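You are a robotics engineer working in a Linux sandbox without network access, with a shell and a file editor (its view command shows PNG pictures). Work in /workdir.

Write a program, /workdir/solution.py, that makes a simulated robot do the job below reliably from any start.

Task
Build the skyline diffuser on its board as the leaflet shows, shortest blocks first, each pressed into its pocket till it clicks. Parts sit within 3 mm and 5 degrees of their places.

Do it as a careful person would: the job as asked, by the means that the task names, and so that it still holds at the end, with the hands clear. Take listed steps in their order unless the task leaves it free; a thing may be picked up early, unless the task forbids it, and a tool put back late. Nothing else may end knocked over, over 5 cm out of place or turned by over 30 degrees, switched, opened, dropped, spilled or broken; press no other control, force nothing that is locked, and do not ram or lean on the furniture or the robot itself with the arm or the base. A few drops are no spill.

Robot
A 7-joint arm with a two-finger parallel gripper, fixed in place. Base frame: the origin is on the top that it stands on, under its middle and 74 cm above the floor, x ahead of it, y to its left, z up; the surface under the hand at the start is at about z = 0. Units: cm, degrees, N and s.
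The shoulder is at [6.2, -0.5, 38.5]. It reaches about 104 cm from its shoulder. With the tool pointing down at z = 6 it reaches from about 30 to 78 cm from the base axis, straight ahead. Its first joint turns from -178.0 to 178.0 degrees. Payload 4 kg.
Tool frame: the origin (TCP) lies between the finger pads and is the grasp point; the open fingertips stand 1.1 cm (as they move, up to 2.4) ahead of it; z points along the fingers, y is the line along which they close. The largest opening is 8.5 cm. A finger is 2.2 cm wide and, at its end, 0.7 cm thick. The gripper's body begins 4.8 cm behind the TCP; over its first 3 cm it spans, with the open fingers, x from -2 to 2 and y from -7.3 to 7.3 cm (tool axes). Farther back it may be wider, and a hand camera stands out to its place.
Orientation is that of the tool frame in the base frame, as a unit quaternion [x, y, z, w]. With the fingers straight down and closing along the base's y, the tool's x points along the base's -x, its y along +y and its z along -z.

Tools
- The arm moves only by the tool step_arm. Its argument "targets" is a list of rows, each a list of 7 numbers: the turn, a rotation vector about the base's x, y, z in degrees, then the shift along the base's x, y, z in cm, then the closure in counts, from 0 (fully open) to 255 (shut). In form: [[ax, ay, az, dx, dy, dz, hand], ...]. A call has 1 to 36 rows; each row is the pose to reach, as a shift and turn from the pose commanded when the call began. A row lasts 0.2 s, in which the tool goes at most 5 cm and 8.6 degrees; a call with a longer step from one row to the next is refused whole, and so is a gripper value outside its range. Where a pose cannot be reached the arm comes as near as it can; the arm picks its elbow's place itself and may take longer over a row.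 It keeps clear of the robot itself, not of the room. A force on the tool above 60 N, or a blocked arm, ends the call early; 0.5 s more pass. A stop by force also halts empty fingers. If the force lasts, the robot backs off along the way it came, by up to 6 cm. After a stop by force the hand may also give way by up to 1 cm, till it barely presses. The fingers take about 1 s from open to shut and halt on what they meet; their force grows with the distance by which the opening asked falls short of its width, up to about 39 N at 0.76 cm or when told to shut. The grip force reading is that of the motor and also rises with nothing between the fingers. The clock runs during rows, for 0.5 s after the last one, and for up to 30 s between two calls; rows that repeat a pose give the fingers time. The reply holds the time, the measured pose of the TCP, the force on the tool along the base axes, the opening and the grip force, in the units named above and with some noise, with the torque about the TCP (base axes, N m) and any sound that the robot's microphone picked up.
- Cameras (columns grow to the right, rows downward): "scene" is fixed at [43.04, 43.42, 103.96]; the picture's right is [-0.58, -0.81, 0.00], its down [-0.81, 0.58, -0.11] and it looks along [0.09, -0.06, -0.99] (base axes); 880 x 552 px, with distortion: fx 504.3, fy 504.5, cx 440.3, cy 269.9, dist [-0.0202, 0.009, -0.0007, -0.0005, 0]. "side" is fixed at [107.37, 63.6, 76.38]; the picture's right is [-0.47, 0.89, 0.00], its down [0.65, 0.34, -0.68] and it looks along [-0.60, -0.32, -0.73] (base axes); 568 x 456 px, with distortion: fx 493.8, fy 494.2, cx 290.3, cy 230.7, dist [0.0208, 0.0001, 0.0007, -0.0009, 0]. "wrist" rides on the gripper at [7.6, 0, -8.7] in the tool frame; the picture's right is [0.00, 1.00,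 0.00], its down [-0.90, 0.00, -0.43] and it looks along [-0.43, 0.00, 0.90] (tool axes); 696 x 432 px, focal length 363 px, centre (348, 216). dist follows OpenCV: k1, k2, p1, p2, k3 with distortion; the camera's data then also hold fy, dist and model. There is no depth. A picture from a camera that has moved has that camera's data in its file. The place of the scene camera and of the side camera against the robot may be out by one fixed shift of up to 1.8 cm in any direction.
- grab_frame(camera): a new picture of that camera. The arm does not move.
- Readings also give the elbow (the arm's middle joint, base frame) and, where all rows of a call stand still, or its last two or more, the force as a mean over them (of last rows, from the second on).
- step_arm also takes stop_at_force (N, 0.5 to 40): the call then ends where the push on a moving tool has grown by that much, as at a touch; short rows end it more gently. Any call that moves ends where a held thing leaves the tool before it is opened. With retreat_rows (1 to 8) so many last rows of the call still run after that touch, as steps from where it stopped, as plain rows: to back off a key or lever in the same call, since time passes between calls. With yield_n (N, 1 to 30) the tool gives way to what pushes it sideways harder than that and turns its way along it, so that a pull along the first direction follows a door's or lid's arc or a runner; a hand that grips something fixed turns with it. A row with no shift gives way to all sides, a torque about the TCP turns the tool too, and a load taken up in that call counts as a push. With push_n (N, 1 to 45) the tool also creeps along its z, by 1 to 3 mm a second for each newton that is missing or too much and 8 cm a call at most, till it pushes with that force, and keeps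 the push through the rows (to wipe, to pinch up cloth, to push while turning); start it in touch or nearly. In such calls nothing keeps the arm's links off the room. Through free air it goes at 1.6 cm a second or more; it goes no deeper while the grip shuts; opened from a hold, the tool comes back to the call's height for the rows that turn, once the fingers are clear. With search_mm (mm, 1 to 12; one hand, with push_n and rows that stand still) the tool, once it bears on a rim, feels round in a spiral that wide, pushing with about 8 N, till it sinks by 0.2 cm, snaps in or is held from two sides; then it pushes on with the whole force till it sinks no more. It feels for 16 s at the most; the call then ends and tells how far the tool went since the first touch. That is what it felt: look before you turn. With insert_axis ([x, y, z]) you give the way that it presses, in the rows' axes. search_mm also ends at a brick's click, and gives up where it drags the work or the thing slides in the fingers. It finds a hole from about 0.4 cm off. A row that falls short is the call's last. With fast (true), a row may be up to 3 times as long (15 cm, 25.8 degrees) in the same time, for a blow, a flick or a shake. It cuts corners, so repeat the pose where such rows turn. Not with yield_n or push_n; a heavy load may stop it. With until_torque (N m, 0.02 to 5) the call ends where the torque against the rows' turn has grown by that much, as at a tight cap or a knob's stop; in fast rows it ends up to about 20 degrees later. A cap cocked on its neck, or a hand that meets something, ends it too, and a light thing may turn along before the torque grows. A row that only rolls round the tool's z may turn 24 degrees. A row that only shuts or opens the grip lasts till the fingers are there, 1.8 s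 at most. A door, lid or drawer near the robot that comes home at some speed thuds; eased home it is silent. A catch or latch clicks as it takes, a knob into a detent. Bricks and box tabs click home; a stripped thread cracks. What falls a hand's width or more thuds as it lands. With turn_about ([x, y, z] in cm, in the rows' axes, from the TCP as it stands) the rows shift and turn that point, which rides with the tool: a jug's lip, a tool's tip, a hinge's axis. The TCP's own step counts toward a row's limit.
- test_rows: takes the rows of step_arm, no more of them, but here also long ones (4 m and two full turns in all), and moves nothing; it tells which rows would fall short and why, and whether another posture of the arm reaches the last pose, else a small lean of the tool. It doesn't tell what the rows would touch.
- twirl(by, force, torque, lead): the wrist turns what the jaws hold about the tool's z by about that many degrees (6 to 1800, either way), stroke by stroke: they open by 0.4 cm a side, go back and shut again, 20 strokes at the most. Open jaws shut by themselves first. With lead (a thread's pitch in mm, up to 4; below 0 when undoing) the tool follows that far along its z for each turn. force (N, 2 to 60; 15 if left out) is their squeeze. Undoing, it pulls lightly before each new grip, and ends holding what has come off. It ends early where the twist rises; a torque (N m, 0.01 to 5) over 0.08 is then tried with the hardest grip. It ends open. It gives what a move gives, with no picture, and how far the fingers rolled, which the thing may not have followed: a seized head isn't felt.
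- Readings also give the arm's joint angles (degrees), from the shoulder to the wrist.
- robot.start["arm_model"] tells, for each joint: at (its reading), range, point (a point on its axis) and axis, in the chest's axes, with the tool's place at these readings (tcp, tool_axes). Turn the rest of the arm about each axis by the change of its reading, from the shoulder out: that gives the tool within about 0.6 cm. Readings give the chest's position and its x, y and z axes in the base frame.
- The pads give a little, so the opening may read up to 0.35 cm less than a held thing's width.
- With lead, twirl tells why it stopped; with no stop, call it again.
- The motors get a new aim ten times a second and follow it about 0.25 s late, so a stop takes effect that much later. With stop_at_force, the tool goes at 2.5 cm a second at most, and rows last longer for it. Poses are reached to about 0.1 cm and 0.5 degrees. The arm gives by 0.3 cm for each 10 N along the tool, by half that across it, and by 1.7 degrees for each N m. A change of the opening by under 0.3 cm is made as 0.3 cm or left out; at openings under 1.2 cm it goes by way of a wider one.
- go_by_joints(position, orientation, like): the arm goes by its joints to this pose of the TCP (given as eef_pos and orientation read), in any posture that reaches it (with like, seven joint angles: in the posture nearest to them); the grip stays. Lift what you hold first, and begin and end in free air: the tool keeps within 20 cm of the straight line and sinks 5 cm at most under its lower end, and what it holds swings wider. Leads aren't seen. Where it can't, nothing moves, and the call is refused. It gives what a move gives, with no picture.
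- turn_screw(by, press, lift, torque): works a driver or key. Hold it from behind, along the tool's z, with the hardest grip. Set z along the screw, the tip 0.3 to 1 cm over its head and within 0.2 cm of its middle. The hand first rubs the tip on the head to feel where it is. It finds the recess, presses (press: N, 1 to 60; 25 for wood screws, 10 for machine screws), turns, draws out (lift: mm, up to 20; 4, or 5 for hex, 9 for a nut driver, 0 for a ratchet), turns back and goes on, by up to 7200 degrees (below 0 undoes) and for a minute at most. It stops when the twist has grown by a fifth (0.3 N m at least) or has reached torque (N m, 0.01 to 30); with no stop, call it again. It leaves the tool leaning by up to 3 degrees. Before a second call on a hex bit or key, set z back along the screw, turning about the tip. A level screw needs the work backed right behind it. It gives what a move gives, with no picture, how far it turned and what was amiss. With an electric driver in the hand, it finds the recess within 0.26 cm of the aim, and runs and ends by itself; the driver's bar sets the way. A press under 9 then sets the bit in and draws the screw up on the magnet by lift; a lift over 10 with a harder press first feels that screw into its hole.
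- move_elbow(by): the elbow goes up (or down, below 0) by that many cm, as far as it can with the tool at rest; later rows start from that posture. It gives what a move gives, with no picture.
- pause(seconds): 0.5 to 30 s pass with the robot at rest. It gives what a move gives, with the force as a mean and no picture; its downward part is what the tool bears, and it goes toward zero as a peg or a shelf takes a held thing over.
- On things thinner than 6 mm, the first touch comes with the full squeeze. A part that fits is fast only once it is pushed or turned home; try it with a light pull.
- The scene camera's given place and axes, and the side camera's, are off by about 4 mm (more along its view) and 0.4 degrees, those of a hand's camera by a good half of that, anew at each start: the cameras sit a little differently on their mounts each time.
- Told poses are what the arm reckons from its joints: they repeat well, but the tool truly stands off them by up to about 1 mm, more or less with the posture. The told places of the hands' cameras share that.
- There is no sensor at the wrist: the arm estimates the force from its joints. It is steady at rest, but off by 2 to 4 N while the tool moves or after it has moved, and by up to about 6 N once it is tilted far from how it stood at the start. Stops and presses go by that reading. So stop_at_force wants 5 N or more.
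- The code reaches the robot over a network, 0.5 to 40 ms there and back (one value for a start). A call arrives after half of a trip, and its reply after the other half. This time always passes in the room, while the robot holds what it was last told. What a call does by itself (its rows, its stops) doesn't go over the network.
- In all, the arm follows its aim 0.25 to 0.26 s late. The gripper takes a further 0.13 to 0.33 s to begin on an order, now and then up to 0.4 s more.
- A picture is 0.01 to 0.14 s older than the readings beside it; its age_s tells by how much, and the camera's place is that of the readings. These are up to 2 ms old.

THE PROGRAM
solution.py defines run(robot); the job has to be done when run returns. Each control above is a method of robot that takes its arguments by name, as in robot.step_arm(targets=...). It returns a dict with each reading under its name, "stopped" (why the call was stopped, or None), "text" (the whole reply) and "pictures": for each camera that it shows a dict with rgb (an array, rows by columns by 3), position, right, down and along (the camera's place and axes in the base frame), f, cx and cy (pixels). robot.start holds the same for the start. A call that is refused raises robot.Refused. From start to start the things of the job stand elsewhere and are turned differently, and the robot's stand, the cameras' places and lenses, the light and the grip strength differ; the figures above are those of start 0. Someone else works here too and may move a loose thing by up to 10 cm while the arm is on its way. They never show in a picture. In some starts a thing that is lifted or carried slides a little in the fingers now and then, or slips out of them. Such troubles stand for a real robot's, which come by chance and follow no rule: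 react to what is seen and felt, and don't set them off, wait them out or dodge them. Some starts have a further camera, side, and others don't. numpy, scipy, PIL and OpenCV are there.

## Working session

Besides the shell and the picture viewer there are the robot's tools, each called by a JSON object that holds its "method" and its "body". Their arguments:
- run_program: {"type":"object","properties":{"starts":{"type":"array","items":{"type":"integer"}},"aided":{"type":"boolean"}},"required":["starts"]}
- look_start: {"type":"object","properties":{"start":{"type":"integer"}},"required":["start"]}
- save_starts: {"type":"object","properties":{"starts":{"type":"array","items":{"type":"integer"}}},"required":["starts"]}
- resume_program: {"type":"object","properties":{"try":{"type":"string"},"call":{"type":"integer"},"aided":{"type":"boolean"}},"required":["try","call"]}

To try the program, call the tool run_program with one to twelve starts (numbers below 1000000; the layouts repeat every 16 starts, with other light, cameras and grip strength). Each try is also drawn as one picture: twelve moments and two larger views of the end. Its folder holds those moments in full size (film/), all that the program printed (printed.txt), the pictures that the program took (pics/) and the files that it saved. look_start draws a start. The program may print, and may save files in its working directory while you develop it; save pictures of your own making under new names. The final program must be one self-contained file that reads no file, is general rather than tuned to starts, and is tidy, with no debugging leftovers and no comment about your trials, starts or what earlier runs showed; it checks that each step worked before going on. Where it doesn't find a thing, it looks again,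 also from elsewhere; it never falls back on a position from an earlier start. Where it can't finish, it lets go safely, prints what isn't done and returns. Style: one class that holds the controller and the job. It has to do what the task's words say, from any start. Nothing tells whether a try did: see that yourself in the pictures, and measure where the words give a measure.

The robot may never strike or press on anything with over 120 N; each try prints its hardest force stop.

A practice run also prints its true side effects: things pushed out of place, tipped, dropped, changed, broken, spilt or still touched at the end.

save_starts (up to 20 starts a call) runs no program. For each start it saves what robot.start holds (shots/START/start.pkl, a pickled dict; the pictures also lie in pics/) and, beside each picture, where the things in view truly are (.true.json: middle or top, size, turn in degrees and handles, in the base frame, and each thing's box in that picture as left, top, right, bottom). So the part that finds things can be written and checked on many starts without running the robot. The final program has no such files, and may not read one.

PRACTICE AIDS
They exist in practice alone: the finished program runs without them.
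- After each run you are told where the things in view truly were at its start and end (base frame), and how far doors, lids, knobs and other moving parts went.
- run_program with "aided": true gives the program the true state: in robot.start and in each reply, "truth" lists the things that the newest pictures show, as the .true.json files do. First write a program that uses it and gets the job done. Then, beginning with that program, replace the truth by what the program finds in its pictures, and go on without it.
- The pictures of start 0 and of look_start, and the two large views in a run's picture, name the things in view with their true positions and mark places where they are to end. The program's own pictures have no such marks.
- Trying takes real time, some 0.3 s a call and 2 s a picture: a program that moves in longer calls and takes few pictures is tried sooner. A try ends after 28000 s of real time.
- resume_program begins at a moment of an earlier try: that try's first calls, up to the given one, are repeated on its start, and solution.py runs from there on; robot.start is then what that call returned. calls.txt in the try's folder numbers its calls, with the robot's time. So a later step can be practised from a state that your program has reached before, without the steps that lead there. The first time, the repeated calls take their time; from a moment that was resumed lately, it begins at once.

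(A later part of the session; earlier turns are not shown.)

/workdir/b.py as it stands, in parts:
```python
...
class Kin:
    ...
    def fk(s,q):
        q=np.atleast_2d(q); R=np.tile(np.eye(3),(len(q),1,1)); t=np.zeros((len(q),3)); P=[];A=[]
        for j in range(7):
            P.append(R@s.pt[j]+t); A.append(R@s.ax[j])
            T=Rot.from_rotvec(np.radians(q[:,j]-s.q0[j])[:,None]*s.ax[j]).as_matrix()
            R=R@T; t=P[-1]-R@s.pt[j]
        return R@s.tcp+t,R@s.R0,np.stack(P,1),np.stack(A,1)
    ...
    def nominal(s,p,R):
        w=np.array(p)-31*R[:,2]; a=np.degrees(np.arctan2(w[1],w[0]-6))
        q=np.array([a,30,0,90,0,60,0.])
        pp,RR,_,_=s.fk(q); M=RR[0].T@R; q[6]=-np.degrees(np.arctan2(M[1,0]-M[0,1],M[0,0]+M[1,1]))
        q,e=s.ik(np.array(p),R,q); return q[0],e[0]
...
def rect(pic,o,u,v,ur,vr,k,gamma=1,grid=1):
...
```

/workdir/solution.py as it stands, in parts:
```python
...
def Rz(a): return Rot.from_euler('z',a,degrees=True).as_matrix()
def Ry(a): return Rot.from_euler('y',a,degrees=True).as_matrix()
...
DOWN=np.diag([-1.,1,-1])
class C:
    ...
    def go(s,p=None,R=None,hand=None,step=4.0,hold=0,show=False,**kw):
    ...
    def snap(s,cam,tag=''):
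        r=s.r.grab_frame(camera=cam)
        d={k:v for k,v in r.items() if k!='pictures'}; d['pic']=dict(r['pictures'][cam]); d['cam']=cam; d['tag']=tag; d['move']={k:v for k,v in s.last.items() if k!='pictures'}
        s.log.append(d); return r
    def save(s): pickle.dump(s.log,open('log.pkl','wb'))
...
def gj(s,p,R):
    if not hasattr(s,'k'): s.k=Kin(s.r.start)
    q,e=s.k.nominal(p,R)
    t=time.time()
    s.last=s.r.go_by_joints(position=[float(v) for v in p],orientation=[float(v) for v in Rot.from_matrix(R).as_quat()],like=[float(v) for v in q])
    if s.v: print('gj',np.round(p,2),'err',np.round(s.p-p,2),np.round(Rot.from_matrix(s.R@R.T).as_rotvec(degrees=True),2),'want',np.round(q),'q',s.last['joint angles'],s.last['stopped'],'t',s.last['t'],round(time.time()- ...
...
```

{"method": "run_program", "body": {"starts": [0], "aided": true}}

```text
start 0: the program ran to its end; ended at 118 s after 100 calls; force stops 0; side effects: none; picture: runs/005_start0/film.png
truly, at the start (base frame, cm): diffuser board middle [55.2, 21.6, 2.2], turned -174.0 degrees; yellow block middle [50.4, 42.1, 1.8], turned 108.0 degrees; yellow block middle [80.7, 38.2, 1.8], turned 165.0 degrees; yellow block middle [43.3, 40.9, 1.8], turned -149.0 degrees; yellow block middle [71.1, 13.5, 1.8], turned -154.0 degrees; teal block middle [70.4, 32.5, 1.9], turned 73.0 degrees; teal block middle [26.2, 26.9, 1.9], turned 110.0 degrees; teal block middle [41.3, 10.8, 3.0], turned 177.0 degrees; red block middle [60.7, 42.2, 4.3], turned -139.0 degrees; red block middle [78.0, 21.3, 4.3], turned -162.0 degrees; red block middle [39.5, 31.8, 4.3], turned -172.0 degrees; red block middle [73.9, 2.0, 4.3], turned 167.0 degrees; black block middle [32.6, 39.6, 5.5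], turned 167.0 degrees; black block middle [77.0, 29.0, 5.5], turned -166.0 degrees; black block middle [37.6, 23.4, 5.5], turned -173.0 degrees; black block middle [33.4, 12.7, 5.5], turned 175.0 degrees
truly, at the end (base frame, cm): diffuser board middle [55.1, 21.6, 2.2], turned -174.0 degrees; yellow block middle [57.0, 23.0, 5.1], turned 96.0 degrees; yellow block middle [80.7, 38.2, 1.8], turned 165.0 degrees; yellow block middle [49.0, 22.2, 5.1], turned -84.0 degrees; yellow block middle [71.1, 13.5, 1.8], turned -154.0 degrees; teal block middle [70.4, 32.5, 1.9], turned 73.0 degrees; teal block middle [26.2, 26.9, 1.9], turned 110.0 degrees; teal block middle [52.6, 26.6, 6.3], turned -174.0 degrees; red block middle [60.7, 42.2, 4.3], turned -139.0 degrees; red block middle [78.0, 21.3, 4.3], turned -162.0 degrees; red block middle [39.5, 31.8, 4.3], turned -172.0 degrees; red block middle [73.9, 2.0, 4.3], turned 167.0 degrees; black block middle [32.6, 39.6, 5.5], turned 167.0 degrees; black block middle [77.0, 29.0, 5.5], turned -166.0 degrees; black block middle [37.6, 23.4, 5.5], turned -173.0 degrees; black block middle [33.4, 12.7, 5.5], turned 175.0 degrees
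yellow block [49.1, 22.2, 5.1] -84.0 0 [3.3, 6.8]
    diffuser board [55.1, 21.6, 2.2] -174.0 0 [0.0, 4.4]
    yellow block [49.0, 22.2, 5.1] -84.0 0 [3.3, 6.8]
[41.32, 10.84, 6.4] [0.1, -0.1, -0.6] [0.14, 0.02, -0.24] 3.8 None {'mean force': [-0.02, -0.3, -0.51]}
38.8
    diffuser board [55.1, 21.6, 2.2] -174.0 0 [0.0, 4.4]
    teal block [41.3, 10.8, 18.7] 177.0 0 [15.6, 21.7]
[52.71, 26.59, 11.17] [-0.6, -0.3, -1.5] [0.31, -0.09, -0.21] 3.8 None {'mean force': [-0.35, -0.13, -2.01]}
pocket [52.6674082  26.56245693  0.        ]
[52.72, 26.56, 11.09] [-1.7, -1.0, -1.9] [0.42, -0.24, -0.2] 3.8 None {'mean force': [-1.58, -1.02, -1.83]}
[52.72, 26.57, 10.89] [-2.2, -1.7, -1.2] [0.52, -0.33, -0.13] 3.8 None {'mean force': [-2.2, -1.67, -1.32]}
[52.69, 26.49, 10.65] [-2.4, -0.8, -1.6] [0.37, -0.34, -0.21] 3.8 None {'mean force': [-2.43, -0.89, -1.64]}
[52.67, 26.53, 10.51] [-3.2, 0.4, -0.1] [0.22, -0.38, -0.19] 3.8 None {'mean force': [-3.3, 0.08, -0.22]}
[52.67, 26.54, 10.51] [-3.9, -0.2, 2.4] [0.19, -0.35, -0.2] 3.8 None {'mean force': [-3.99, -0.09, 2.39]}
[52.67, 26.54, 10.51] [-5.2, -0.9, 6.2] [0.14, -0.33, -0.2] 3.8 None {'mean force': [-5.21, -0.92, 6.17]}
[52.67, 26.55, 10.5] [-6.4, -1.7, 9.8] [0.13, -0.3, -0.21] 3.8 None {'mean force': [-6.42, -1.62, 9.85]}
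[52.67, 26.55, 10.5] [-8.5, -1.6, 13.5] [0.08, -0.24, -0.22] 3.8 None {'mean force': [-8.69, -1.75, 13.74]}
[52.67, 26.55, 10.5] [-8.6, -3.0, 17.0] [0.09, -0.19, -0.21] 3.8 None {'mean force': [-8.8, -3.02, 17.08]}
[52.67, 26.56, 10.49] [-11.1, -3.2, 20.8] [0.06, -0.18, -0.22] 3.8 None {'mean force': [-11.08, -3.17, 20.92]}
[52.67, 26.56, 10.49] [-12.1, -3.9, 24.5] [0.04, -0.12, -0.21] 3.8 None {'mean force': [-12.25, -3.85, 24.54]}
[52.67, 26.56, 10.47] [-13.5, -4.6, 28.0] [0.06, -0.14, -0.19] 3.8 None {'mean force': [-13.47, -4.68, 28.1]}
[52.75, 26.58, 10.35] [-13.2, -5.0, 29.3] [0.03, -0.18, -0.15] 3.8 None {'mean force': [-13.29, -5.02, 29.2]}
[52.71, 26.59, 9.36] [-5.8, -1.9, 17.0] [0.02, 0.31, -0.17] 3.8 None {'mean force': [-5.82, -1.89, 16.92], 'heard': 'snap'}
[52.71, 26.59, 9.36] [-8.1, -3.1, 20.7] [-0.02, 0.33, -0.16] 3.8 None {'mean force': [-8.17, -3.15, 20.75]}
[52.71, 26.59, 9.36] [-9.0, -3.7, 23.9] [0.01, 0.33, -0.19] 3.8 None {'mean force': [-9.45, -3.95, 24.49]}
    diffuser board [55.1, 21.6, 2.2] -174.0 0 [0.0, 4.4]
    teal block [52.6, 26.6, 6.3] -174.0 0 [3.3, 9.3]
    diffuser board [55.1, 21.6, 2.2] -174.0 0 [0.0, 4.4]
    teal block [52.6, 26.6, 6.3] -174.0 0 [3.3, 9.3]
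```

```bash
cd /workdir; cat $(ls -d runs/* | tail -1)/printed.txt | head -50
```

```text
[50.34, 42.13, 3.9] [0.1, -0.7, -0.9] [0.26, 0.19, -0.12] 3.8 None {'mean force': [0.32, -0.36, -0.91]}
38.8
    diffuser board [55.2, 21.6, 2.2] -174.0 0 [0.0, 4.4]
    yellow block [50.4, 42.0, 19.9] 108.0 1 [18.1, 21.6]
[57.07, 23.0, 8.74] [1.7, 2.0, -0.2] [-0.24, 0.23, -0.16] 3.8 None {'mean force': [1.85, 1.59, -0.91]}
pocket [57.06360963 23.0024832   0.        ]
[57.09, 23.04, 8.54] [1.2, 0.9, 0.0] [-0.04, 0.23, -0.18] 3.8 None {'mean force': [1.04, 1.15, -0.32]}
[57.08, 23.03, 8.34] [1.6, 1.4, 0.1] [-0.09, 0.29, -0.11] 3.8 None {'mean force': [1.69, 1.32, 0.0]}
[57.07, 23.02, 8.15] [0.6, 1.6, -0.5] [-0.1, 0.02, -0.17] 3.8 None {'mean force': [0.58, 1.65, -0.43]}
[57.08, 23.04, 7.93] [-0.2, 1.9, -0.1] [-0.17, -0.03, -0.12] 3.8 None {'mean force': [0.09, 1.89, 0.05]}
[57.07, 23.03, 7.71] [0.0, 1.6, -1.0] [-0.09, -0.08, -0.07] 3.8 None {'mean force': [-0.04, 1.64, -0.92]}
[57.08, 23.04, 7.51] [-1.2, 0.2, -0.9] [0.21, -0.28, -0.08] 3.8 None {'mean force': [-1.22, 0.12, -0.93]}
[57.09, 23.04, 7.36] [-1.0, 0.6, -0.9] [0.11, -0.24, -0.08] 3.8 None {'mean force': [-1.32, 0.27, -0.79]}
[57.09, 23.05, 7.34] [-2.2, 0.5, 2.4] [0.0, -0.22, -0.06] 3.8 None {'mean force': [-2.28, 0.4, 2.49]}
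[57.09, 23.05, 7.34] [-3.6, -0.4, 6.3] [0.0, -0.17, -0.03] 3.8 None {'mean force': [-3.69, -0.29, 6.34]}
[57.09, 23.06, 7.33] [-5.0, -0.8, 9.9] [-0.06, -0.15, -0.03] 3.8 None {'mean force': [-5.0, -0.89, 9.84]}
[57.1, 23.06, 7.32] [-6.3, -1.4, 13.6] [-0.07, -0.1, -0.03] 3.8 None {'mean force': [-6.37, -1.55, 13.47]}
[57.1, 23.06, 7.32] [-7.6, -2.4, 17.2] [-0.05, -0.06, -0.04] 3.8 None {'mean force': [-7.71, -2.22, 17.07]}
[57.1, 23.05, 7.31] [-9.0, -3.0, 20.6] [-0.04, -0.04, -0.04] 3.8 None {'mean force': [-9.03, -2.85, 20.57]}
[57.07, 23.05, 7.22] [-10.5, -3.6, 23.9] [0.01, -0.05, -0.17] 3.8 None {'mean force': [-9.82, -3.15, 21.97], 'heard': 'snap'}
[57.08, 23.05, 7.22] [-11.5, -4.0, 26.7] [-0.05, -0.06, -0.16] 3.8 None {'mean force': [-11.51, -4.04, 26.67]}
[57.08, 23.05, 7.22] [-12.7, -4.6, 30.4] [-0.09, 0.0, -0.18] 3.8 None {'mean force': [-12.83, -4.59, 30.22]}
    diffuser board [55.2, 21.6, 2.2] -174.0 0 [0.0, 4.4]
    yellow block [57.1, 23.0, 5.1] 96.0 0 [3.3, 6.8]
    diffuser board [55.2, 21.6, 2.2] -174.0 0 [0.0, 4.4]
    yellow block [57.0, 23.0, 5.1] 96.0 0 [3.3, 6.8]
[43.33, 40.89, 3.91] [-1.3, 0.6, 0.0] [-0.11, -0.09, -0.07] 3.8 None {'mean force': [-1.25, 0.57, -0.08]}
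38.5
    diffuser board [55.2, 21.6, 2.2] -174.0 0 [0.0, 4.4]
    yellow block [43.3, 41.0, 20.0] -149.0 1 [18.2, 21.8]
[48.89, 22.14, 8.67] [-1.1, -2.0, -0.6] [0.29, -0.12, 0.02] 3.8 None {'mean force': [-1.07, -1.51, -1.16]}
pocket [48.858804   22.14012338  0.        ]
[48.88, 22.13, 8.48] [-1.1, -1.1, -0.8] [0.13, -0.16, -0.01] 3.8 None {'mean force': [-1.04, -1.22, -0.81]}
[48.89, 22.14, 8.25] [0.1, -0.4, -0.3] [0.09, 0.0, -0.05] 3.8 None {'mean force': [0.17, -0.42, -0.47]}
[48.96, 22.18, 8.07] [-0.3, -0.5, 0.3] [0.19, -0.28, 0.01] 3.8 None {'mean force': [-0.61, -0.72, 0.27]}
[48.99, 22.15, 8.03] [0.6, -0.2, 2.9] [0.23, -0.18, -0.04] 3.8 None {'mean force': [0.48, -0.19, 2.78]}
[48.99, 22.16, 8.03] [0.7, -0.9, 5.3] [0.19, -0.13, -0.04] 3.8 None {'mean force': [0.69, -0.88, 5.3]}
[49.01, 22.21, 7.57] [2.7, -0.7, 0.9] [0.17, 0.0, -0.11] 3.8 None {'mean force': [2.69, -0.67, 0.72]}
[49.03, 22.2, 7.34] [2.1, -0.5, 1.0] [0.13, -0.12, -0.14] 3.8 None {'mean force': [2.24, -0.65, 0.79]}
[49.03, 22.2, 7.33] [1.6, -0.9, 3.3] [0.15, -0.07, -0.12] 3.8 None {'mean force': [1.57, -0.94, 3.22]}
[49.03, 22.2, 7.32] [0.4, -1.5, 7.3] [0.12, -0.03, -0.1] 3.8 None {'mean force': [0.46, -1.54, 7.24]}
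[49.04, 22.21, 7.32] [-0.7, -1.9, 11.4] [0.08, 0.02, -0.09] 3.8 None {'mean force': [-0.76, -2.13, 11.45]}
[49.05, 22.24, 7.3] [-1.7, -2.5, 15.1] [0.05, 0.01, -0.1] 3.8 None {'mean force': [-1.78, -2.59, 15.27]}
[49.04, 22.23, 7.21] [-2.2, -3.3, 17.8] [0.18, 0.11, -0.04] 3.8 None {'mean force': [-2.17, -3.31, 17.84], 'heard': 'snap'}
[49.04, 22.23, 7.21] [-3.6, -3.7, 21.8] [0.19, 0.1, -0.02] 3.8 None {'mean force': [-3.44, -3.64, 21.73]}
[49.04, 22.23, 7.21] [-4.5, -4.2, 25.6] [0.16, 0.13, -0.05] 3.8 None {'mean force': [-4.56, -4.24, 25.66]}
[49.04, 22.24, 7.2] [-5.6, -4.8, 29.7] [0.1, 0.17, -0.08] 3.8 None {'mean force': [-5.72, -4.8, 29.68]}
[49.06, 22.25, 7.11] [-6.1, -4.6, 32.3] [0.01, 0.07, -0.06] 3.8 None {'mean force': [-6.21, -4.63, 32.2]}
    diffuser board [55.2, 21.6, 2.2] -174.0 0 [0.0, 4.4]
    yellow block [49.1, 22.2, 5.1] -84.0 0 [3.3, 6.8]
```

```bash
cd /workdir; cat > t.py <<'E'
from b import *
L=pickle.load(open('runs/005_start0/log.pkl','rb'))
print([(i,d['tag']) for i,d in enumerate(L)])
W=[d['pic']['rgb'][:,:,::-1] for d in L]
cv2.imwrite('v/a.png',np.vstack([np.hstack([W[7],W[11]]),np.hstack([W[15],W[18]]),np.hstack([W[19],W[20]])]))
E
python3 t.py
```

```text
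[(0, 'pre'), (1, 'around'), (2, 'held'), (3, 'ins'), (4, 'over'), (5, 'ins'), (6, 'ins'), (7, 'pre'), (8, 'around'), (9, 'held'), (10, 'ins'), (11, 'over'), (12, 'ins'), (13, 'ins'), (14, 'pre'), (15, 'around'), (16, 'held'), (17, 'ins'), (18, 'over'), (19, 'ins'), (20, 'ins')]
```

View /workdir/v/a.png

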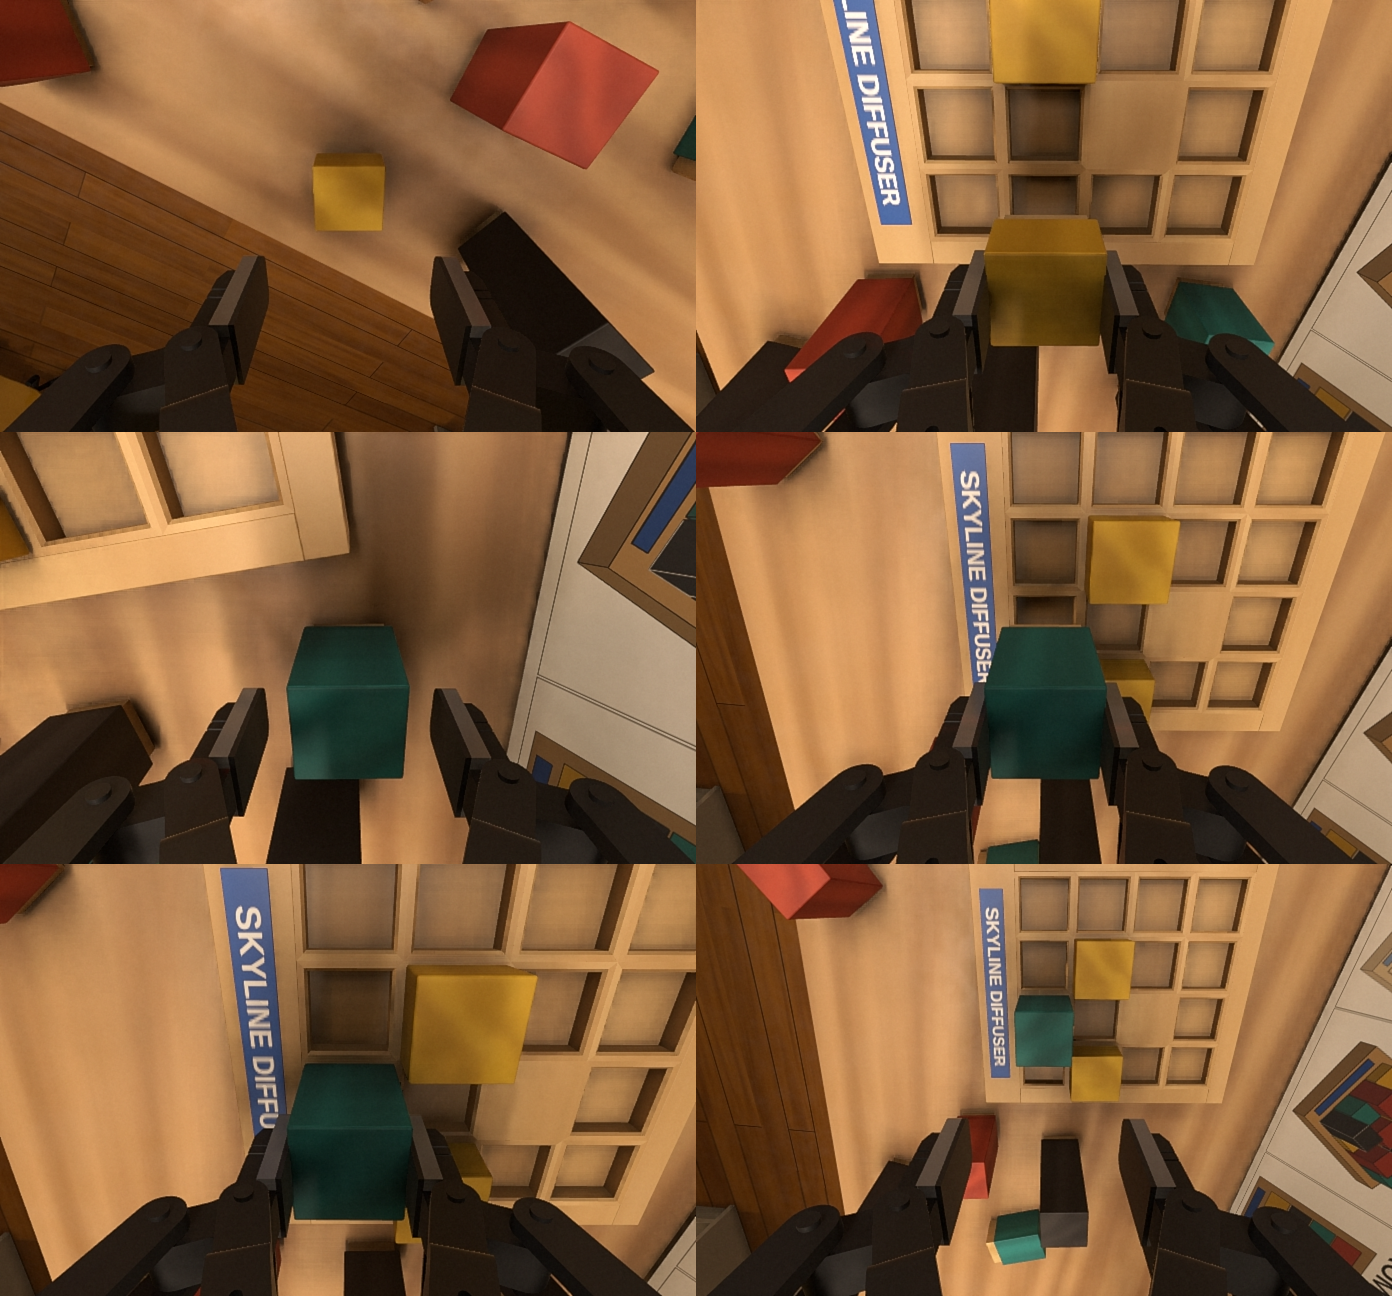

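```bash
cd /workdir; cat base.txt > solution.py; cat >> solution.py <<'E'
def run(robot):
    c=C(robot)
    b=[t for t in robot.start['truth'] if 'board' in t['name']][0]
    B=Rz(b['yaw']); b0=np.array([*b['centre'][:2],0])
    c.go([*c.p[:2],40])
    def az(p): return np.degrees(np.arctan2(p[1],p[0]-6))
    for u in (20,0,-20):
        cam=b0+B@[u,-4,46]; R=Rz(az(cam))@Ry(-20)@Rz(180)@DOWN
        p=cam-R@[7.6,0,-8.7]; c.gj(p,R); c.go(p,R,hold=1); c.snap('wrist','survey')
    for yaw in (60,180,300):
        R=Rz(az(b0)+yaw)@DOWN; p=b0+[0,0,22]
        c.gj(p,R); c.go(p,R,hold=1); c.snap('wrist','board')
    c.save()
E
```

```text
(no output)
```

{"method": "run_program", "body": {"starts": [0,1,2,4,7,12,13,14], "aided": true}}

```text
start 0: the program ran to its end; ended at 40 s after 19 calls; force stops 0; side effects: none; picture: runs/006_start0/film.png
truly, at the start (base frame, cm): diffuser board middle [55.2, 21.6, 2.2], turned -174.0 degrees; yellow block middle [50.4, 42.1, 1.8], turned 108.0 degrees; yellow block middle [80.7, 38.2, 1.8], turned 165.0 degrees; yellow block middle [43.3, 40.9, 1.8], turned -149.0 degrees; yellow block middle [71.1, 13.5, 1.8], turned -154.0 degrees; teal block middle [70.4, 32.5, 1.9], turned 73.0 degrees; teal block middle [26.2, 26.9, 1.9], turned 110.0 degrees; teal block middle [41.3, 10.8, 3.0], turned 177.0 degrees; red block middle [60.7, 42.2, 4.3], turned -139.0 degrees; red block middle [78.0, 21.3, 4.3], turned -162.0 degrees; red block middle [39.5, 31.8, 4.3], turned -172.0 degrees; red block middle [73.9, 2.0, 4.3], turned 167.0 degrees; black block middle [32.6, 39.6, 5.5], turned 167.0 degrees; black block middle [77.0, 29.0, 5.5], turned -166.0 degrees; black block middle [37.6, 23.4, 5.5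], turned -173.0 degrees; black block middle [33.4, 12.7, 5.5], turned 175.0 degrees
truly, at the end (base frame, cm): diffuser board middle [55.2, 21.6, 2.2], turned -174.0 degrees; yellow block middle [50.4, 42.1, 1.8], turned 108.0 degrees; yellow block middle [80.7, 38.2, 1.8], turned 165.0 degrees; yellow block middle [43.3, 40.9, 1.8], turned -149.0 degrees; yellow block middle [71.1, 13.5, 1.8], turned -154.0 degrees; teal block middle [70.4, 32.5, 1.9], turned 73.0 degrees; teal block middle [26.2, 26.9, 1.9], turned 110.0 degrees; teal block middle [41.3, 10.8, 3.0], turned 177.0 degrees; red block middle [60.7, 42.2, 4.3], turned -139.0 degrees; red block middle [78.0, 21.3, 4.3], turned -162.0 degrees; red block middle [39.5, 31.8, 4.3], turned -172.0 degrees; red block middle [73.9, 2.0, 4.3], turned 167.0 degrees; black block middle [32.6, 39.6, 5.5], turned 167.0 degrees; black block middle [77.0, 29.0, 5.5], turned -166.0 degrees; black block middle [37.6, 23.4, 5.5], turned -173.0 degrees; black block middle [33.4, 12.7, 5.5], turned 175.0 degrees

start 1: the program crashed; ended at 1 s after 2 calls; force stops 0; side effects: none; picture: runs/006_start1/film.png
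truly, at the start (base frame, cm): diffuser board middle [44.1, -36.6, 2.2], turned 130.0 degrees; yellow block middle [45.3, -13.2, 1.8], turned 146.0 degrees; yellow block middle [71.2, -41.7, 1.8], turned -75.0 degrees; yellow block middle [27.6, -15.0, 1.8], turned 163.0 degrees; yellow block middle [42.9, -58.7, 1.8], turned 152.0 degrees; teal block middle [56.9, -44.7, 3.0], turned 127.0 degrees; teal block middle [22.5, -18.9, 3.0], turned 142.0 degrees; teal block middle [27.2, -43.7, 3.0], turned 103.0 degrees; red block middle [62.6, -39.7, 4.3], turned 113.0 degrees; red block middle [54.1, -50.7, 4.3], turned 140.0 degrees; red block middle [35.6, -23.3, 4.3], turned 128.0 degrees; red block middle [53.1, -61.6, 1.9], turned -98.0 degrees; black block middle [32.8, -7.6, 5.5], turned 117.0 degrees; black block middle [62.6, -50.9, 5.5], turned 143.0 degrees; black block middle [30.4, -28.1, 5.5], turned -168.0 degrees; black block middle [19.5, -26.2, 5.5], turned 124.0 degrees
truly, at the end (base frame, cm): diffuser board middle [44.1, -36.6, 2.2], turned 130.0 degrees; yellow block middle [45.3, -13.2, 1.8], turned 146.0 degrees; yellow block middle [71.2, -41.7, 1.8], turned -75.0 degrees; yellow block middle [27.6, -15.0, 1.8], turned 163.0 degrees; yellow block middle [42.9, -58.7, 1.8], turned 152.0 degrees; teal block middle [56.9, -44.7, 3.0], turned 127.0 degrees; teal block middle [22.5, -18.9, 3.0], turned 142.0 degrees; teal block middle [27.2, -43.7, 3.0], turned 103.0 degrees; red block middle [62.6, -39.7, 4.3], turned 113.0 degrees; red block middle [54.1, -50.7, 4.3], turned 140.0 degrees; red block middle [35.6, -23.3, 4.3], turned 128.0 degrees; red block middle [53.1, -61.6, 1.9], turned -98.0 degrees; black block middle [32.8, -7.6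, 5.5], turned 117.0 degrees; black block middle [62.6, -50.9, 5.5], turned 143.0 degrees; black block middle [30.4, -28.1, 5.5], turned -168.0 degrees; black block middle [19.5, -26.2, 5.5], turned 124.0 degrees
Traceback (most recent call last):
  File "solution.py", line 75, in run
    p=cam-R@[7.6,0,-8.7]; c.gj(p,R); c.go(p,R,hold=1); c.snap('wrist','survey')
                          ~~~~^^^^^
  File "solution.py", line 64, in gj
    s.last=s.r.go_by_joints(position=[float(v) for v in p],orientation=[float(v) for v in Rot.from_matrix(R).as_quat()],like=[float(v) for v in q])
           ~~~~~~~~~~~~~~~~^^^^^^^^^^^^^^^^^^^^^^^^^^^^^^^^^^^^^^^^^^^^^^^^^^^^^^^^^^^^^^^^^^^^^^^^^^^^^^^^^^^^^^^^^^^^^^^^^^^^^^^^^^^^^^^^^^^^^^^^
Refused: it found no way there; nothing moved

start 2: the program ran to its end; ended at 37 s after 19 calls; force stops 0; side effects: none; picture: runs/006_start2/film.png
truly, at the start (base frame, cm): diffuser board middle [43.2, 37.1, 2.2], turned -132.0 degrees; yellow block middle [16.5, 38.5, 1.8], turned -59.0 degrees; yellow block middle [42.6, 67.5, 1.8], turned 118.0 degrees; yellow block middle [24.9, 17.8, 1.8], turned -115.0 degrees; yellow block middle [60.1, 40.8, 1.8], turned -141.0 degrees; teal block middle [48.2, 54.4, 3.0], turned -172.0 degrees; teal block middle [24.5, 31.7, 3.0], turned -117.0 degrees; teal block middle [37.6, 19.0, 3.0], turned -114.0 degrees; red block middle [35.2, 58.8, 4.3], turned -137.0 degrees; red block middle [55.0, 51.7, 4.3], turned -112.0 degrees; red block middle [23.3, 43.7, 4.3], turned -151.0 degrees; red block middle [65.1, 48.9, 1.9], turned -174.0 degrees; black block middle [14.5, 23.3, 5.5], turned -148.0 degrees; black block middle [52.4, 59.8, 5.5], turned -143.0 degrees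; black block middle [31.5, 26.6, 1.9], turned -175.0 degrees; black block middle [29.1, 12.6, 5.5], turned -147.0 degrees
truly, at the end (base frame, cm): diffuser board middle [43.2, 37.1, 2.2], turned -132.0 degrees; yellow block middle [16.5, 38.5, 1.8], turned -59.0 degrees; yellow block middle [42.6, 67.5, 1.8], turned 118.0 degrees; yellow block middle [24.9, 17.8, 1.8], turned -115.0 degrees; yellow block middle [60.1, 40.8, 1.8], turned -141.0 degrees; teal block middle [48.2, 54.4, 3.0], turned -172.0 degrees; teal block middle [24.5, 31.7, 3.0], turned -117.0 degrees; teal block middle [37.6, 19.0, 3.0], turned -114.0 degrees; red block middle [35.2, 58.8, 4.3], turned -137.0 degrees; red block middle [55.0, 51.7, 4.3], turned -112.0 degrees; red block middle [23.3, 43.7, 4.3], turned -151.0 degrees; red block middle [65.1, 48.9, 1.9], turned -174.0 degrees; black block middle [14.5, 23.3, 5.5], turned -148.0 degrees; black block middle [52.4, 59.8, 5.5], turned -143.0 degrees; black block middle [31.5, 26.6, 1.9], turned -175.0 degrees; black block middle [29.1, 12.6, 5.5], turned -147.0 degrees

start 4: the program crashed; ended at 1 s after 2 calls; force stops 0; side effects: none; picture: runs/006_start4/film.png
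truly, at the start (base frame, cm): diffuser board middle [26.3, -46.2, 2.2], turned 137.0 degrees; yellow block middle [21.3, -28.3, 1.8], turned 1.0 degrees; yellow block middle [57.0, -53.8, 1.8], turned 134.0 degrees; yellow block middle [16.0, -23.9, 1.8], turned 130.0 degrees; yellow block middle [30.9, -62.9, 1.8], turned -98.0 degrees; teal block middle [43.9, -40.9, 3.0], turned 136.0 degrees; teal block middle [11.2, -29.7, 3.0], turned 162.0 degrees; teal block middle [9.0, -41.7, 3.0], turned 135.0 degrees; red block middle [52.2, -43.6, 4.3], turned 157.0 degrees; red block middle [43.3, -63.0, 4.3], turned 101.0 degrees; red block middle [32.2, -29.9, 4.3], turned 150.0 degrees; red block middle [37.6, -68.6, 4.3], turned 121.0 degrees; black block middle [24.3, -16.9, 5.5], turned 142.0 degrees; black block middle [48.7, -55.4, 5.5], turned 128.0 degrees; black block middle [17.3, -36.0, 5.5], turned 137.0 degrees; black block middle [6.1, -34.7, 5.5], turned 125.0 degrees
truly, at the end (base frame, cm): diffuser board middle [26.3, -46.2, 2.2], turned 137.0 degrees; yellow block middle [21.3, -28.3, 1.8], turned 1.0 degrees; yellow block middle [57.0, -53.8, 1.8], turned 134.0 degrees; yellow block middle [16.0, -23.9, 1.8], turned 130.0 degrees; yellow block middle [30.9, -62.9, 1.8], turned -98.0 degrees; teal block middle [43.9, -40.9, 3.0], turned 136.0 degrees; teal block middle [11.2, -29.7, 3.0], turned 162.0 degrees; teal block middle [9.0, -41.7, 3.0], turned 135.0 degrees; red block middle [52.2, -43.6, 4.3], turned 157.0 degrees; red block middle [43.3, -63.0, 4.3], turned 101.0 degrees; red block middle [32.2, -29.9, 4.3], turned 150.0 degrees; red block middle [37.6, -68.6, 4.3], turned 121.0 degrees; black block middle [24.3, -16.9, 5.5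], turned 142.0 degrees; black block middle [48.7, -55.4, 5.5], turned 128.0 degrees; black block middle [17.3, -36.0, 5.5], turned 137.0 degrees; black block middle [6.1, -34.7, 5.5], turned 125.0 degrees
Traceback (most recent call last):
  File "solution.py", line 75, in run
    p=cam-R@[7.6,0,-8.7]; c.gj(p,R); c.go(p,R,hold=1); c.snap('wrist','survey')
                          ~~~~^^^^^
  File "solution.py", line 64, in gj
    s.last=s.r.go_by_joints(position=[float(v) for v in p],orientation=[float(v) for v in Rot.from_matrix(R).as_quat()],like=[float(v) for v in q])
           ~~~~~~~~~~~~~~~~^^^^^^^^^^^^^^^^^^^^^^^^^^^^^^^^^^^^^^^^^^^^^^^^^^^^^^^^^^^^^^^^^^^^^^^^^^^^^^^^^^^^^^^^^^^^^^^^^^^^^^^^^^^^^^^^^^^^^^^^
Refused: it found no way there; nothing moved

start 7: the program crashed; ended at 2 s after 2 calls; force stops 0; side effects: none; picture: runs/006_start7/film.png
truly, at the start (base frame, cm): diffuser board middle [32.3, -39.9, 2.2], turned 135.0 degrees; yellow block middle [32.8, -16.1, 1.8], turned 148.0 degrees; yellow block middle [60.1, -46.1, 1.8], turned 161.0 degrees; yellow block middle [24.6, -13.9, 1.8], turned 110.0 degrees; yellow block middle [33.8, -58.9, 1.8], turned 146.0 degrees; teal block middle [44.7, -47.8, 3.0], turned 111.0 degrees; teal block middle [10.5, -23.0, 1.9], turned 37.0 degrees; teal block middle [14.0, -38.1, 1.9], turned -39.0 degrees; red block middle [50.0, -42.8, 1.9], turned -67.0 degrees; red block middle [39.5, -53.2, 4.3], turned 138.0 degrees; red block middle [41.1, -25.2, 4.3], turned 107.0 degrees; red block middle [42.6, -63.1, 4.3], turned 125.0 degrees; black block middle [27.9, -20.7, 5.5], turned 142.0 degrees; black block middle [52.4, -55.8, 5.5], turned 141.0 degrees; black block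 middle [21.0, -31.9, 1.9], turned 20.0 degrees; black block middle [6.4, -30.4, 5.5], turned 110.0 degrees
truly, at the end (base frame, cm): diffuser board middle [32.3, -39.9, 2.2], turned 135.0 degrees; yellow block middle [32.8, -16.1, 1.8], turned 148.0 degrees; yellow block middle [60.1, -46.1, 1.8], turned 161.0 degrees; yellow block middle [24.6, -13.9, 1.8], turned 110.0 degrees; yellow block middle [33.8, -58.9, 1.8], turned 146.0 degrees; teal block middle [44.7, -47.8, 3.0], turned 111.0 degrees; teal block middle [10.5, -23.0, 1.9], turned 37.0 degrees; teal block middle [14.0, -38.1, 1.9], turned -39.0 degrees; red block middle [50.0, -42.8, 1.9], turned -67.0 degrees; red block middle [39.5, -53.2, 4.3], turned 138.0 degrees; red block middle [41.1, -25.2, 4.3], turned 107.0 degrees; red block middle [42.6, -63.1, 4.3], turned 125.0 degrees; black block middle [27.9, -20.7, 5.5], turned 142.0 degrees; black block middle [52.4, -55.8, 5.5], turned 141.0 degrees; black block middle [21.0, -31.9, 1.9], turned 20.0 degrees; black block middle [6.4, -30.4, 5.5], turned 110.0 degrees
Traceback (most recent call last):
  File "solution.py", line 75, in run
    p=cam-R@[7.6,0,-8.7]; c.gj(p,R); c.go(p,R,hold=1); c.snap('wrist','survey')
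                          ~~~~^^^^^
  File "solution.py", line 64, in gj
    s.last=s.r.go_by_joints(position=[float(v) for v in p],orientation=[float(v) for v in Rot.from_matrix(R).as_quat()],like=[float(v) for v in q])
           ~~~~~~~~~~~~~~~~^^^^^^^^^^^^^^^^^^^^^^^^^^^^^^^^^^^^^^^^^^^^^^^^^^^^^^^^^^^^^^^^^^^^^^^^^^^^^^^^^^^^^^^^^^^^^^^^^^^^^^^^^^^^^^^^^^^^^^^^
Refused: it found no way there; nothing moved

start 12: the program ran to its end; ended at 40 s after 19 calls; force stops 0; side effects: none; picture: runs/006_start12/film.png
truly, at the start (base frame, cm): diffuser board middle [61.0, -0.4, 2.2], turned -180.0 degrees; yellow block middle [47.4, 13.9, 1.8], turned -178.0 degrees; yellow block middle [77.6, 4.4, 1.8], turned -2.0 degrees; yellow block middle [46.7, 7.7, 1.8], turned 171.0 degrees; yellow block middle [74.8, -15.1, 1.8], turned 146.0 degrees; teal block middle [68.3, 16.0, 3.0], turned 160.0 degrees; teal block middle [39.0, -12.8, 3.0], turned 157.0 degrees; teal block middle [46.9, -15.2, 3.0], turned -165.0 degrees; red block middle [78.2, 15.6, 4.3], turned -166.0 degrees; red block middle [83.2, -3.9, 4.3], turned -164.0 degrees; red block middle [54.7, 15.9, 4.3], turned 173.0 degrees; red block middle [85.3, -17.4, 4.3], turned -163.0 degrees; black block middle [38.5, 14.0, 5.5], turned -137.0 degrees; black block middle [74.4, -3.7, 5.5], turned -179.0 degrees; black block middle [47.8, -3.7, 1.9], turned -62.0 degrees; black block middle [31.7, -2.6, 5.5], turned 155.0 degrees
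truly, at the end (base frame, cm): diffuser board middle [61.0, -0.4, 2.2], turned -180.0 degrees; yellow block middle [47.4, 13.9, 1.8], turned -178.0 degrees; yellow block middle [77.6, 4.4, 1.8], turned -2.0 degrees; yellow block middle [46.7, 7.7, 1.8], turned 171.0 degrees; yellow block middle [74.8, -15.1, 1.8], turned 146.0 degrees; teal block middle [68.3, 16.0, 3.0], turned 160.0 degrees; teal block middle [39.0, -12.8, 3.0], turned 157.0 degrees; teal block middle [46.9, -15.2, 3.0], turned -165.0 degrees; red block middle [78.2, 15.6, 4.3], turned -166.0 degrees; red block middle [83.2, -3.9, 4.3], turned -164.0 degrees; red block middle [54.7, 15.9, 4.3], turned 173.0 degrees; red block middle [85.3, -17.4, 4.3], turned -163.0 degrees; black block middle [38.5, 14.0, 5.5], turned -137.0 degrees; black block middle [74.4, -3.7, 5.5], turned -179.0 degrees; black block middle [47.8, -3.7, 1.9], turned -62.0 degrees; black block middle [31.7, -2.6, 5.5], turned 155.0 degrees

start 13: the program ran to its end; ended at 38 s after 19 calls; force stops 0; side effects: none; picture: runs/006_start13/film.png
truly, at the start (base frame, cm): diffuser board middle [61.3, -8.3, 2.2], turned -169.0 degrees; yellow block middle [55.0, 9.0, 1.8], turned -114.0 degrees; yellow block middle [86.4, 9.5, 1.8], turned 147.0 degrees; yellow block middle [35.4, 2.2, 1.8], turned 153.0 degrees; yellow block middle [76.0, -18.5, 1.8], turned -179.0 degrees; teal block middle [76.3, 2.0, 3.0], turned 166.0 degrees; teal block middle [38.5, -8.8, 3.0], turned -142.0 degrees; teal block middle [40.7, -15.9, 3.0], turned 172.0 degrees; red block middle [65.0, 9.5, 4.3], turned -160.0 degrees; red block middle [83.3, 0.2, 4.3], turned -171.0 degrees; red block middle [44.1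, 2.9, 4.3], turned -175.0 degrees; red block middle [82.8, -17.4, 4.3], turned -170.0 degrees; black block middle [38.0, 9.1, 5.5], turned 169.0 degrees; black block middle [78.1, -8.6, 5.5], turned -176.0 degrees; black block middle [44.7, -7.9, 5.5], turned -176.0 degrees; black block middle [34.7, -15.2, 5.5], turned -172.0 degrees
truly, at the end (base frame, cm): diffuser board middle [61.3, -8.3, 2.2], turned -169.0 degrees; yellow block middle [55.0, 9.0, 1.8], turned -114.0 degrees; yellow block middle [86.4, 9.5, 1.8], turned 147.0 degrees; yellow block middle [35.4, 2.2, 1.8], turned 153.0 degrees; yellow block middle [76.0, -18.5, 1.8], turned -179.0 degrees; teal block middle [76.3, 2.0, 3.0], turned 166.0 degrees; teal block middle [38.5, -8.8, 3.0], turned -142.0 degrees; teal block middle [40.7, -15.9, 3.0], turned 172.0 degrees; red block middle [65.0, 9.5, 4.3], turned -160.0 degrees; red block middle [83.3, 0.2, 4.3], turned -171.0 degrees; red block middle [44.1, 2.9, 4.3], turned -175.0 degrees; red block middle [82.8, -17.4, 4.3], turned -170.0 degrees; black block middle [38.0, 9.1, 5.5], turned 169.0 degrees; black block middle [78.1, -8.6, 5.5], turned -176.0 degrees; black block middle [44.7, -7.9, 5.5], turned -176.0 degrees; black block middle [34.7, -15.2, 5.5], turned -172.0 degrees

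start 14: the program ran to its end; ended at 40 s after 19 calls; force stops 0; side effects: none; picture: runs/006_start14/film.png
truly, at the start (base frame, cm): diffuser board middle [59.3, -11.1, 2.2], turned -178.0 degrees; yellow block middle [49.9, 7.8, 1.8], turned 25.0 degrees; yellow block middle [87.1, 5.2, 1.8], turned -66.0 degrees; yellow block middle [33.6, -12.2, 1.8], turned 154.0 degrees; yellow block middle [74.7, -24.3, 1.8], turned -161.0 degrees; teal block middle [64.0, 5.3, 1.9], turned 87.0 degrees; teal block middle [44.1, -3.9, 3.0], turned 175.0 degrees; teal block middle [43.9, -21.2, 3.0], turned 164.0 degrees; red block middle [78.1, 1.4, 4.3], turned -175.0 degrees; red block middle [73.7, -12.9, 4.3], turned 160.0 degrees; red block middle [56.7, 5.3, 4.3], turned -179.0 degrees; red block middle [86.7, -21.7, 4.3], turned -156.0 degrees; black block middle [40.0, 4.7, 5.5], turned -147.0 degrees; black block middle [82.3, -5.9, 5.5], turned 158.0 degrees; black block middle [45.3, -11.6, 5.5], turned -172.0 degrees; black block middle [34.3, -18.9, 5.5], turned -178.0 degrees
truly, at the end (base frame, cm): diffuser board middle [59.3, -11.1, 2.2], turned -178.0 degrees; yellow block middle [49.9, 7.8, 1.8], turned 25.0 degrees; yellow block middle [87.1, 5.2, 1.8], turned -66.0 degrees; yellow block middle [33.6, -12.2, 1.8], turned 154.0 degrees; yellow block middle [74.7, -24.3, 1.8], turned -161.0 degrees; teal block middle [64.0, 5.3, 1.9], turned 87.0 degrees; teal block middle [44.1, -3.9, 3.0], turned 175.0 degrees; teal block middle [43.9, -21.2, 3.0], turned 164.0 degrees; red block middle [78.1, 1.4, 4.3], turned -175.0 degrees; red block middle [73.7, -12.9, 4.3], turned 160.0 degrees; red block middle [56.7,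 5.3, 4.3], turned -179.0 degrees; red block middle [86.7, -21.7, 4.3], turned -156.0 degrees; black block middle [40.0, 4.7, 5.5], turned -147.0 degrees; black block middle [82.3, -5.9, 5.5], turned 158.0 degrees; black block middle [45.3, -11.6, 5.5], turned -172.0 degrees; black block middle [34.3, -18.9, 5.5], turned -178.0 degrees
```

```bash
cd /workdir; ls runs
```

```text
002_start0
003_start0
004_start0
005_start0
006_start0
006_start1
006_start12
006_start13
006_start14
006_start2
006_start4
006_start7
```

```bash
cd /workdir; cat > t.py <<'E'
from b import *
import json
np.set_printoptions(suppress=True,precision=1,linewidth=150)
def az(p): return np.degrees(np.arctan2(p[1],p[0]-6))
U=[]
for s in range(16):
    st=pickle.load(open(f'shots/{s}/start.pkl','rb')); k=Kin(st)
    T=json.load(open(f'shots/{s}/pics/000_scene.true.json'))['things']; b=T[0]; B=Rz(b['yaw']); b0=np.array([*b['centre'][:2],0])
    U+=[B.T@(np.array(t['centre'])-b0) for t in T[1:]]
    cam=b0+B@[20,-4,46]; R=Rz(az(cam))@Ry(-20)@Rz(180)@DOWN
    p=cam-R@[7.6,0,-8.7]; q,e=k.nominal(p,R)
    if s in (0,1,2,4,7,12,13,14): print(s,q,k.fk(q)[2][0][3])
U=np.array(U); print(U.min(0),U.max(0))
T=[]
for s in (0,1,5,6,10,11):
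    st=pickle.load(open(f'shots/{s}/start.pkl','rb'))
    T.append(rect(st['pictures']['scene'],[0,0,10],[1,0,0],[0,-1,0],(-22,30),(-32,22),9,0.6,5))
cv2.imwrite('v/a.png',np.vstack([np.hstack(T[:3]),np.hstack(T[3:])]))
E
python3 t.py
```

```text
0 [ 38.8  -6.2   0.  126.8  -0.2  39.4   0.5] [ 2.8 -3.3 80.3]
1 [-33.9 -11.2   0.  130.6  -0.2  40.6   0.6] [-1.1  4.1 79.8]
2 [ 49.6 -13.6   0.  132.2  -0.2  41.4   0.6] [ 0.  -7.9 79.4]
4 [-74.6 -16.3   0.  133.9  -0.2  42.4   0.5] [ 2.3 11.2 78.9]
7 [-57.3 -22.2   0.  136.9  -0.2  45.3   0.6] [-3.1 13.1 77.4]
12 [  5.5  -9.3   0.  129.2  -0.2  40.1   0.5] [-0.7 -1.2 80. ]
13 [-13.6  -8.3   0.  128.5  -0.2  39.8   0.5] [-0.   0.9 80.1]
14 [-13.6 -11.    0.  130.5  -0.2  40.5   0.6] [-1.9  1.4 79.8]
[-28.8 -23.8   1.8] [29.5 21.4  5.5]
```

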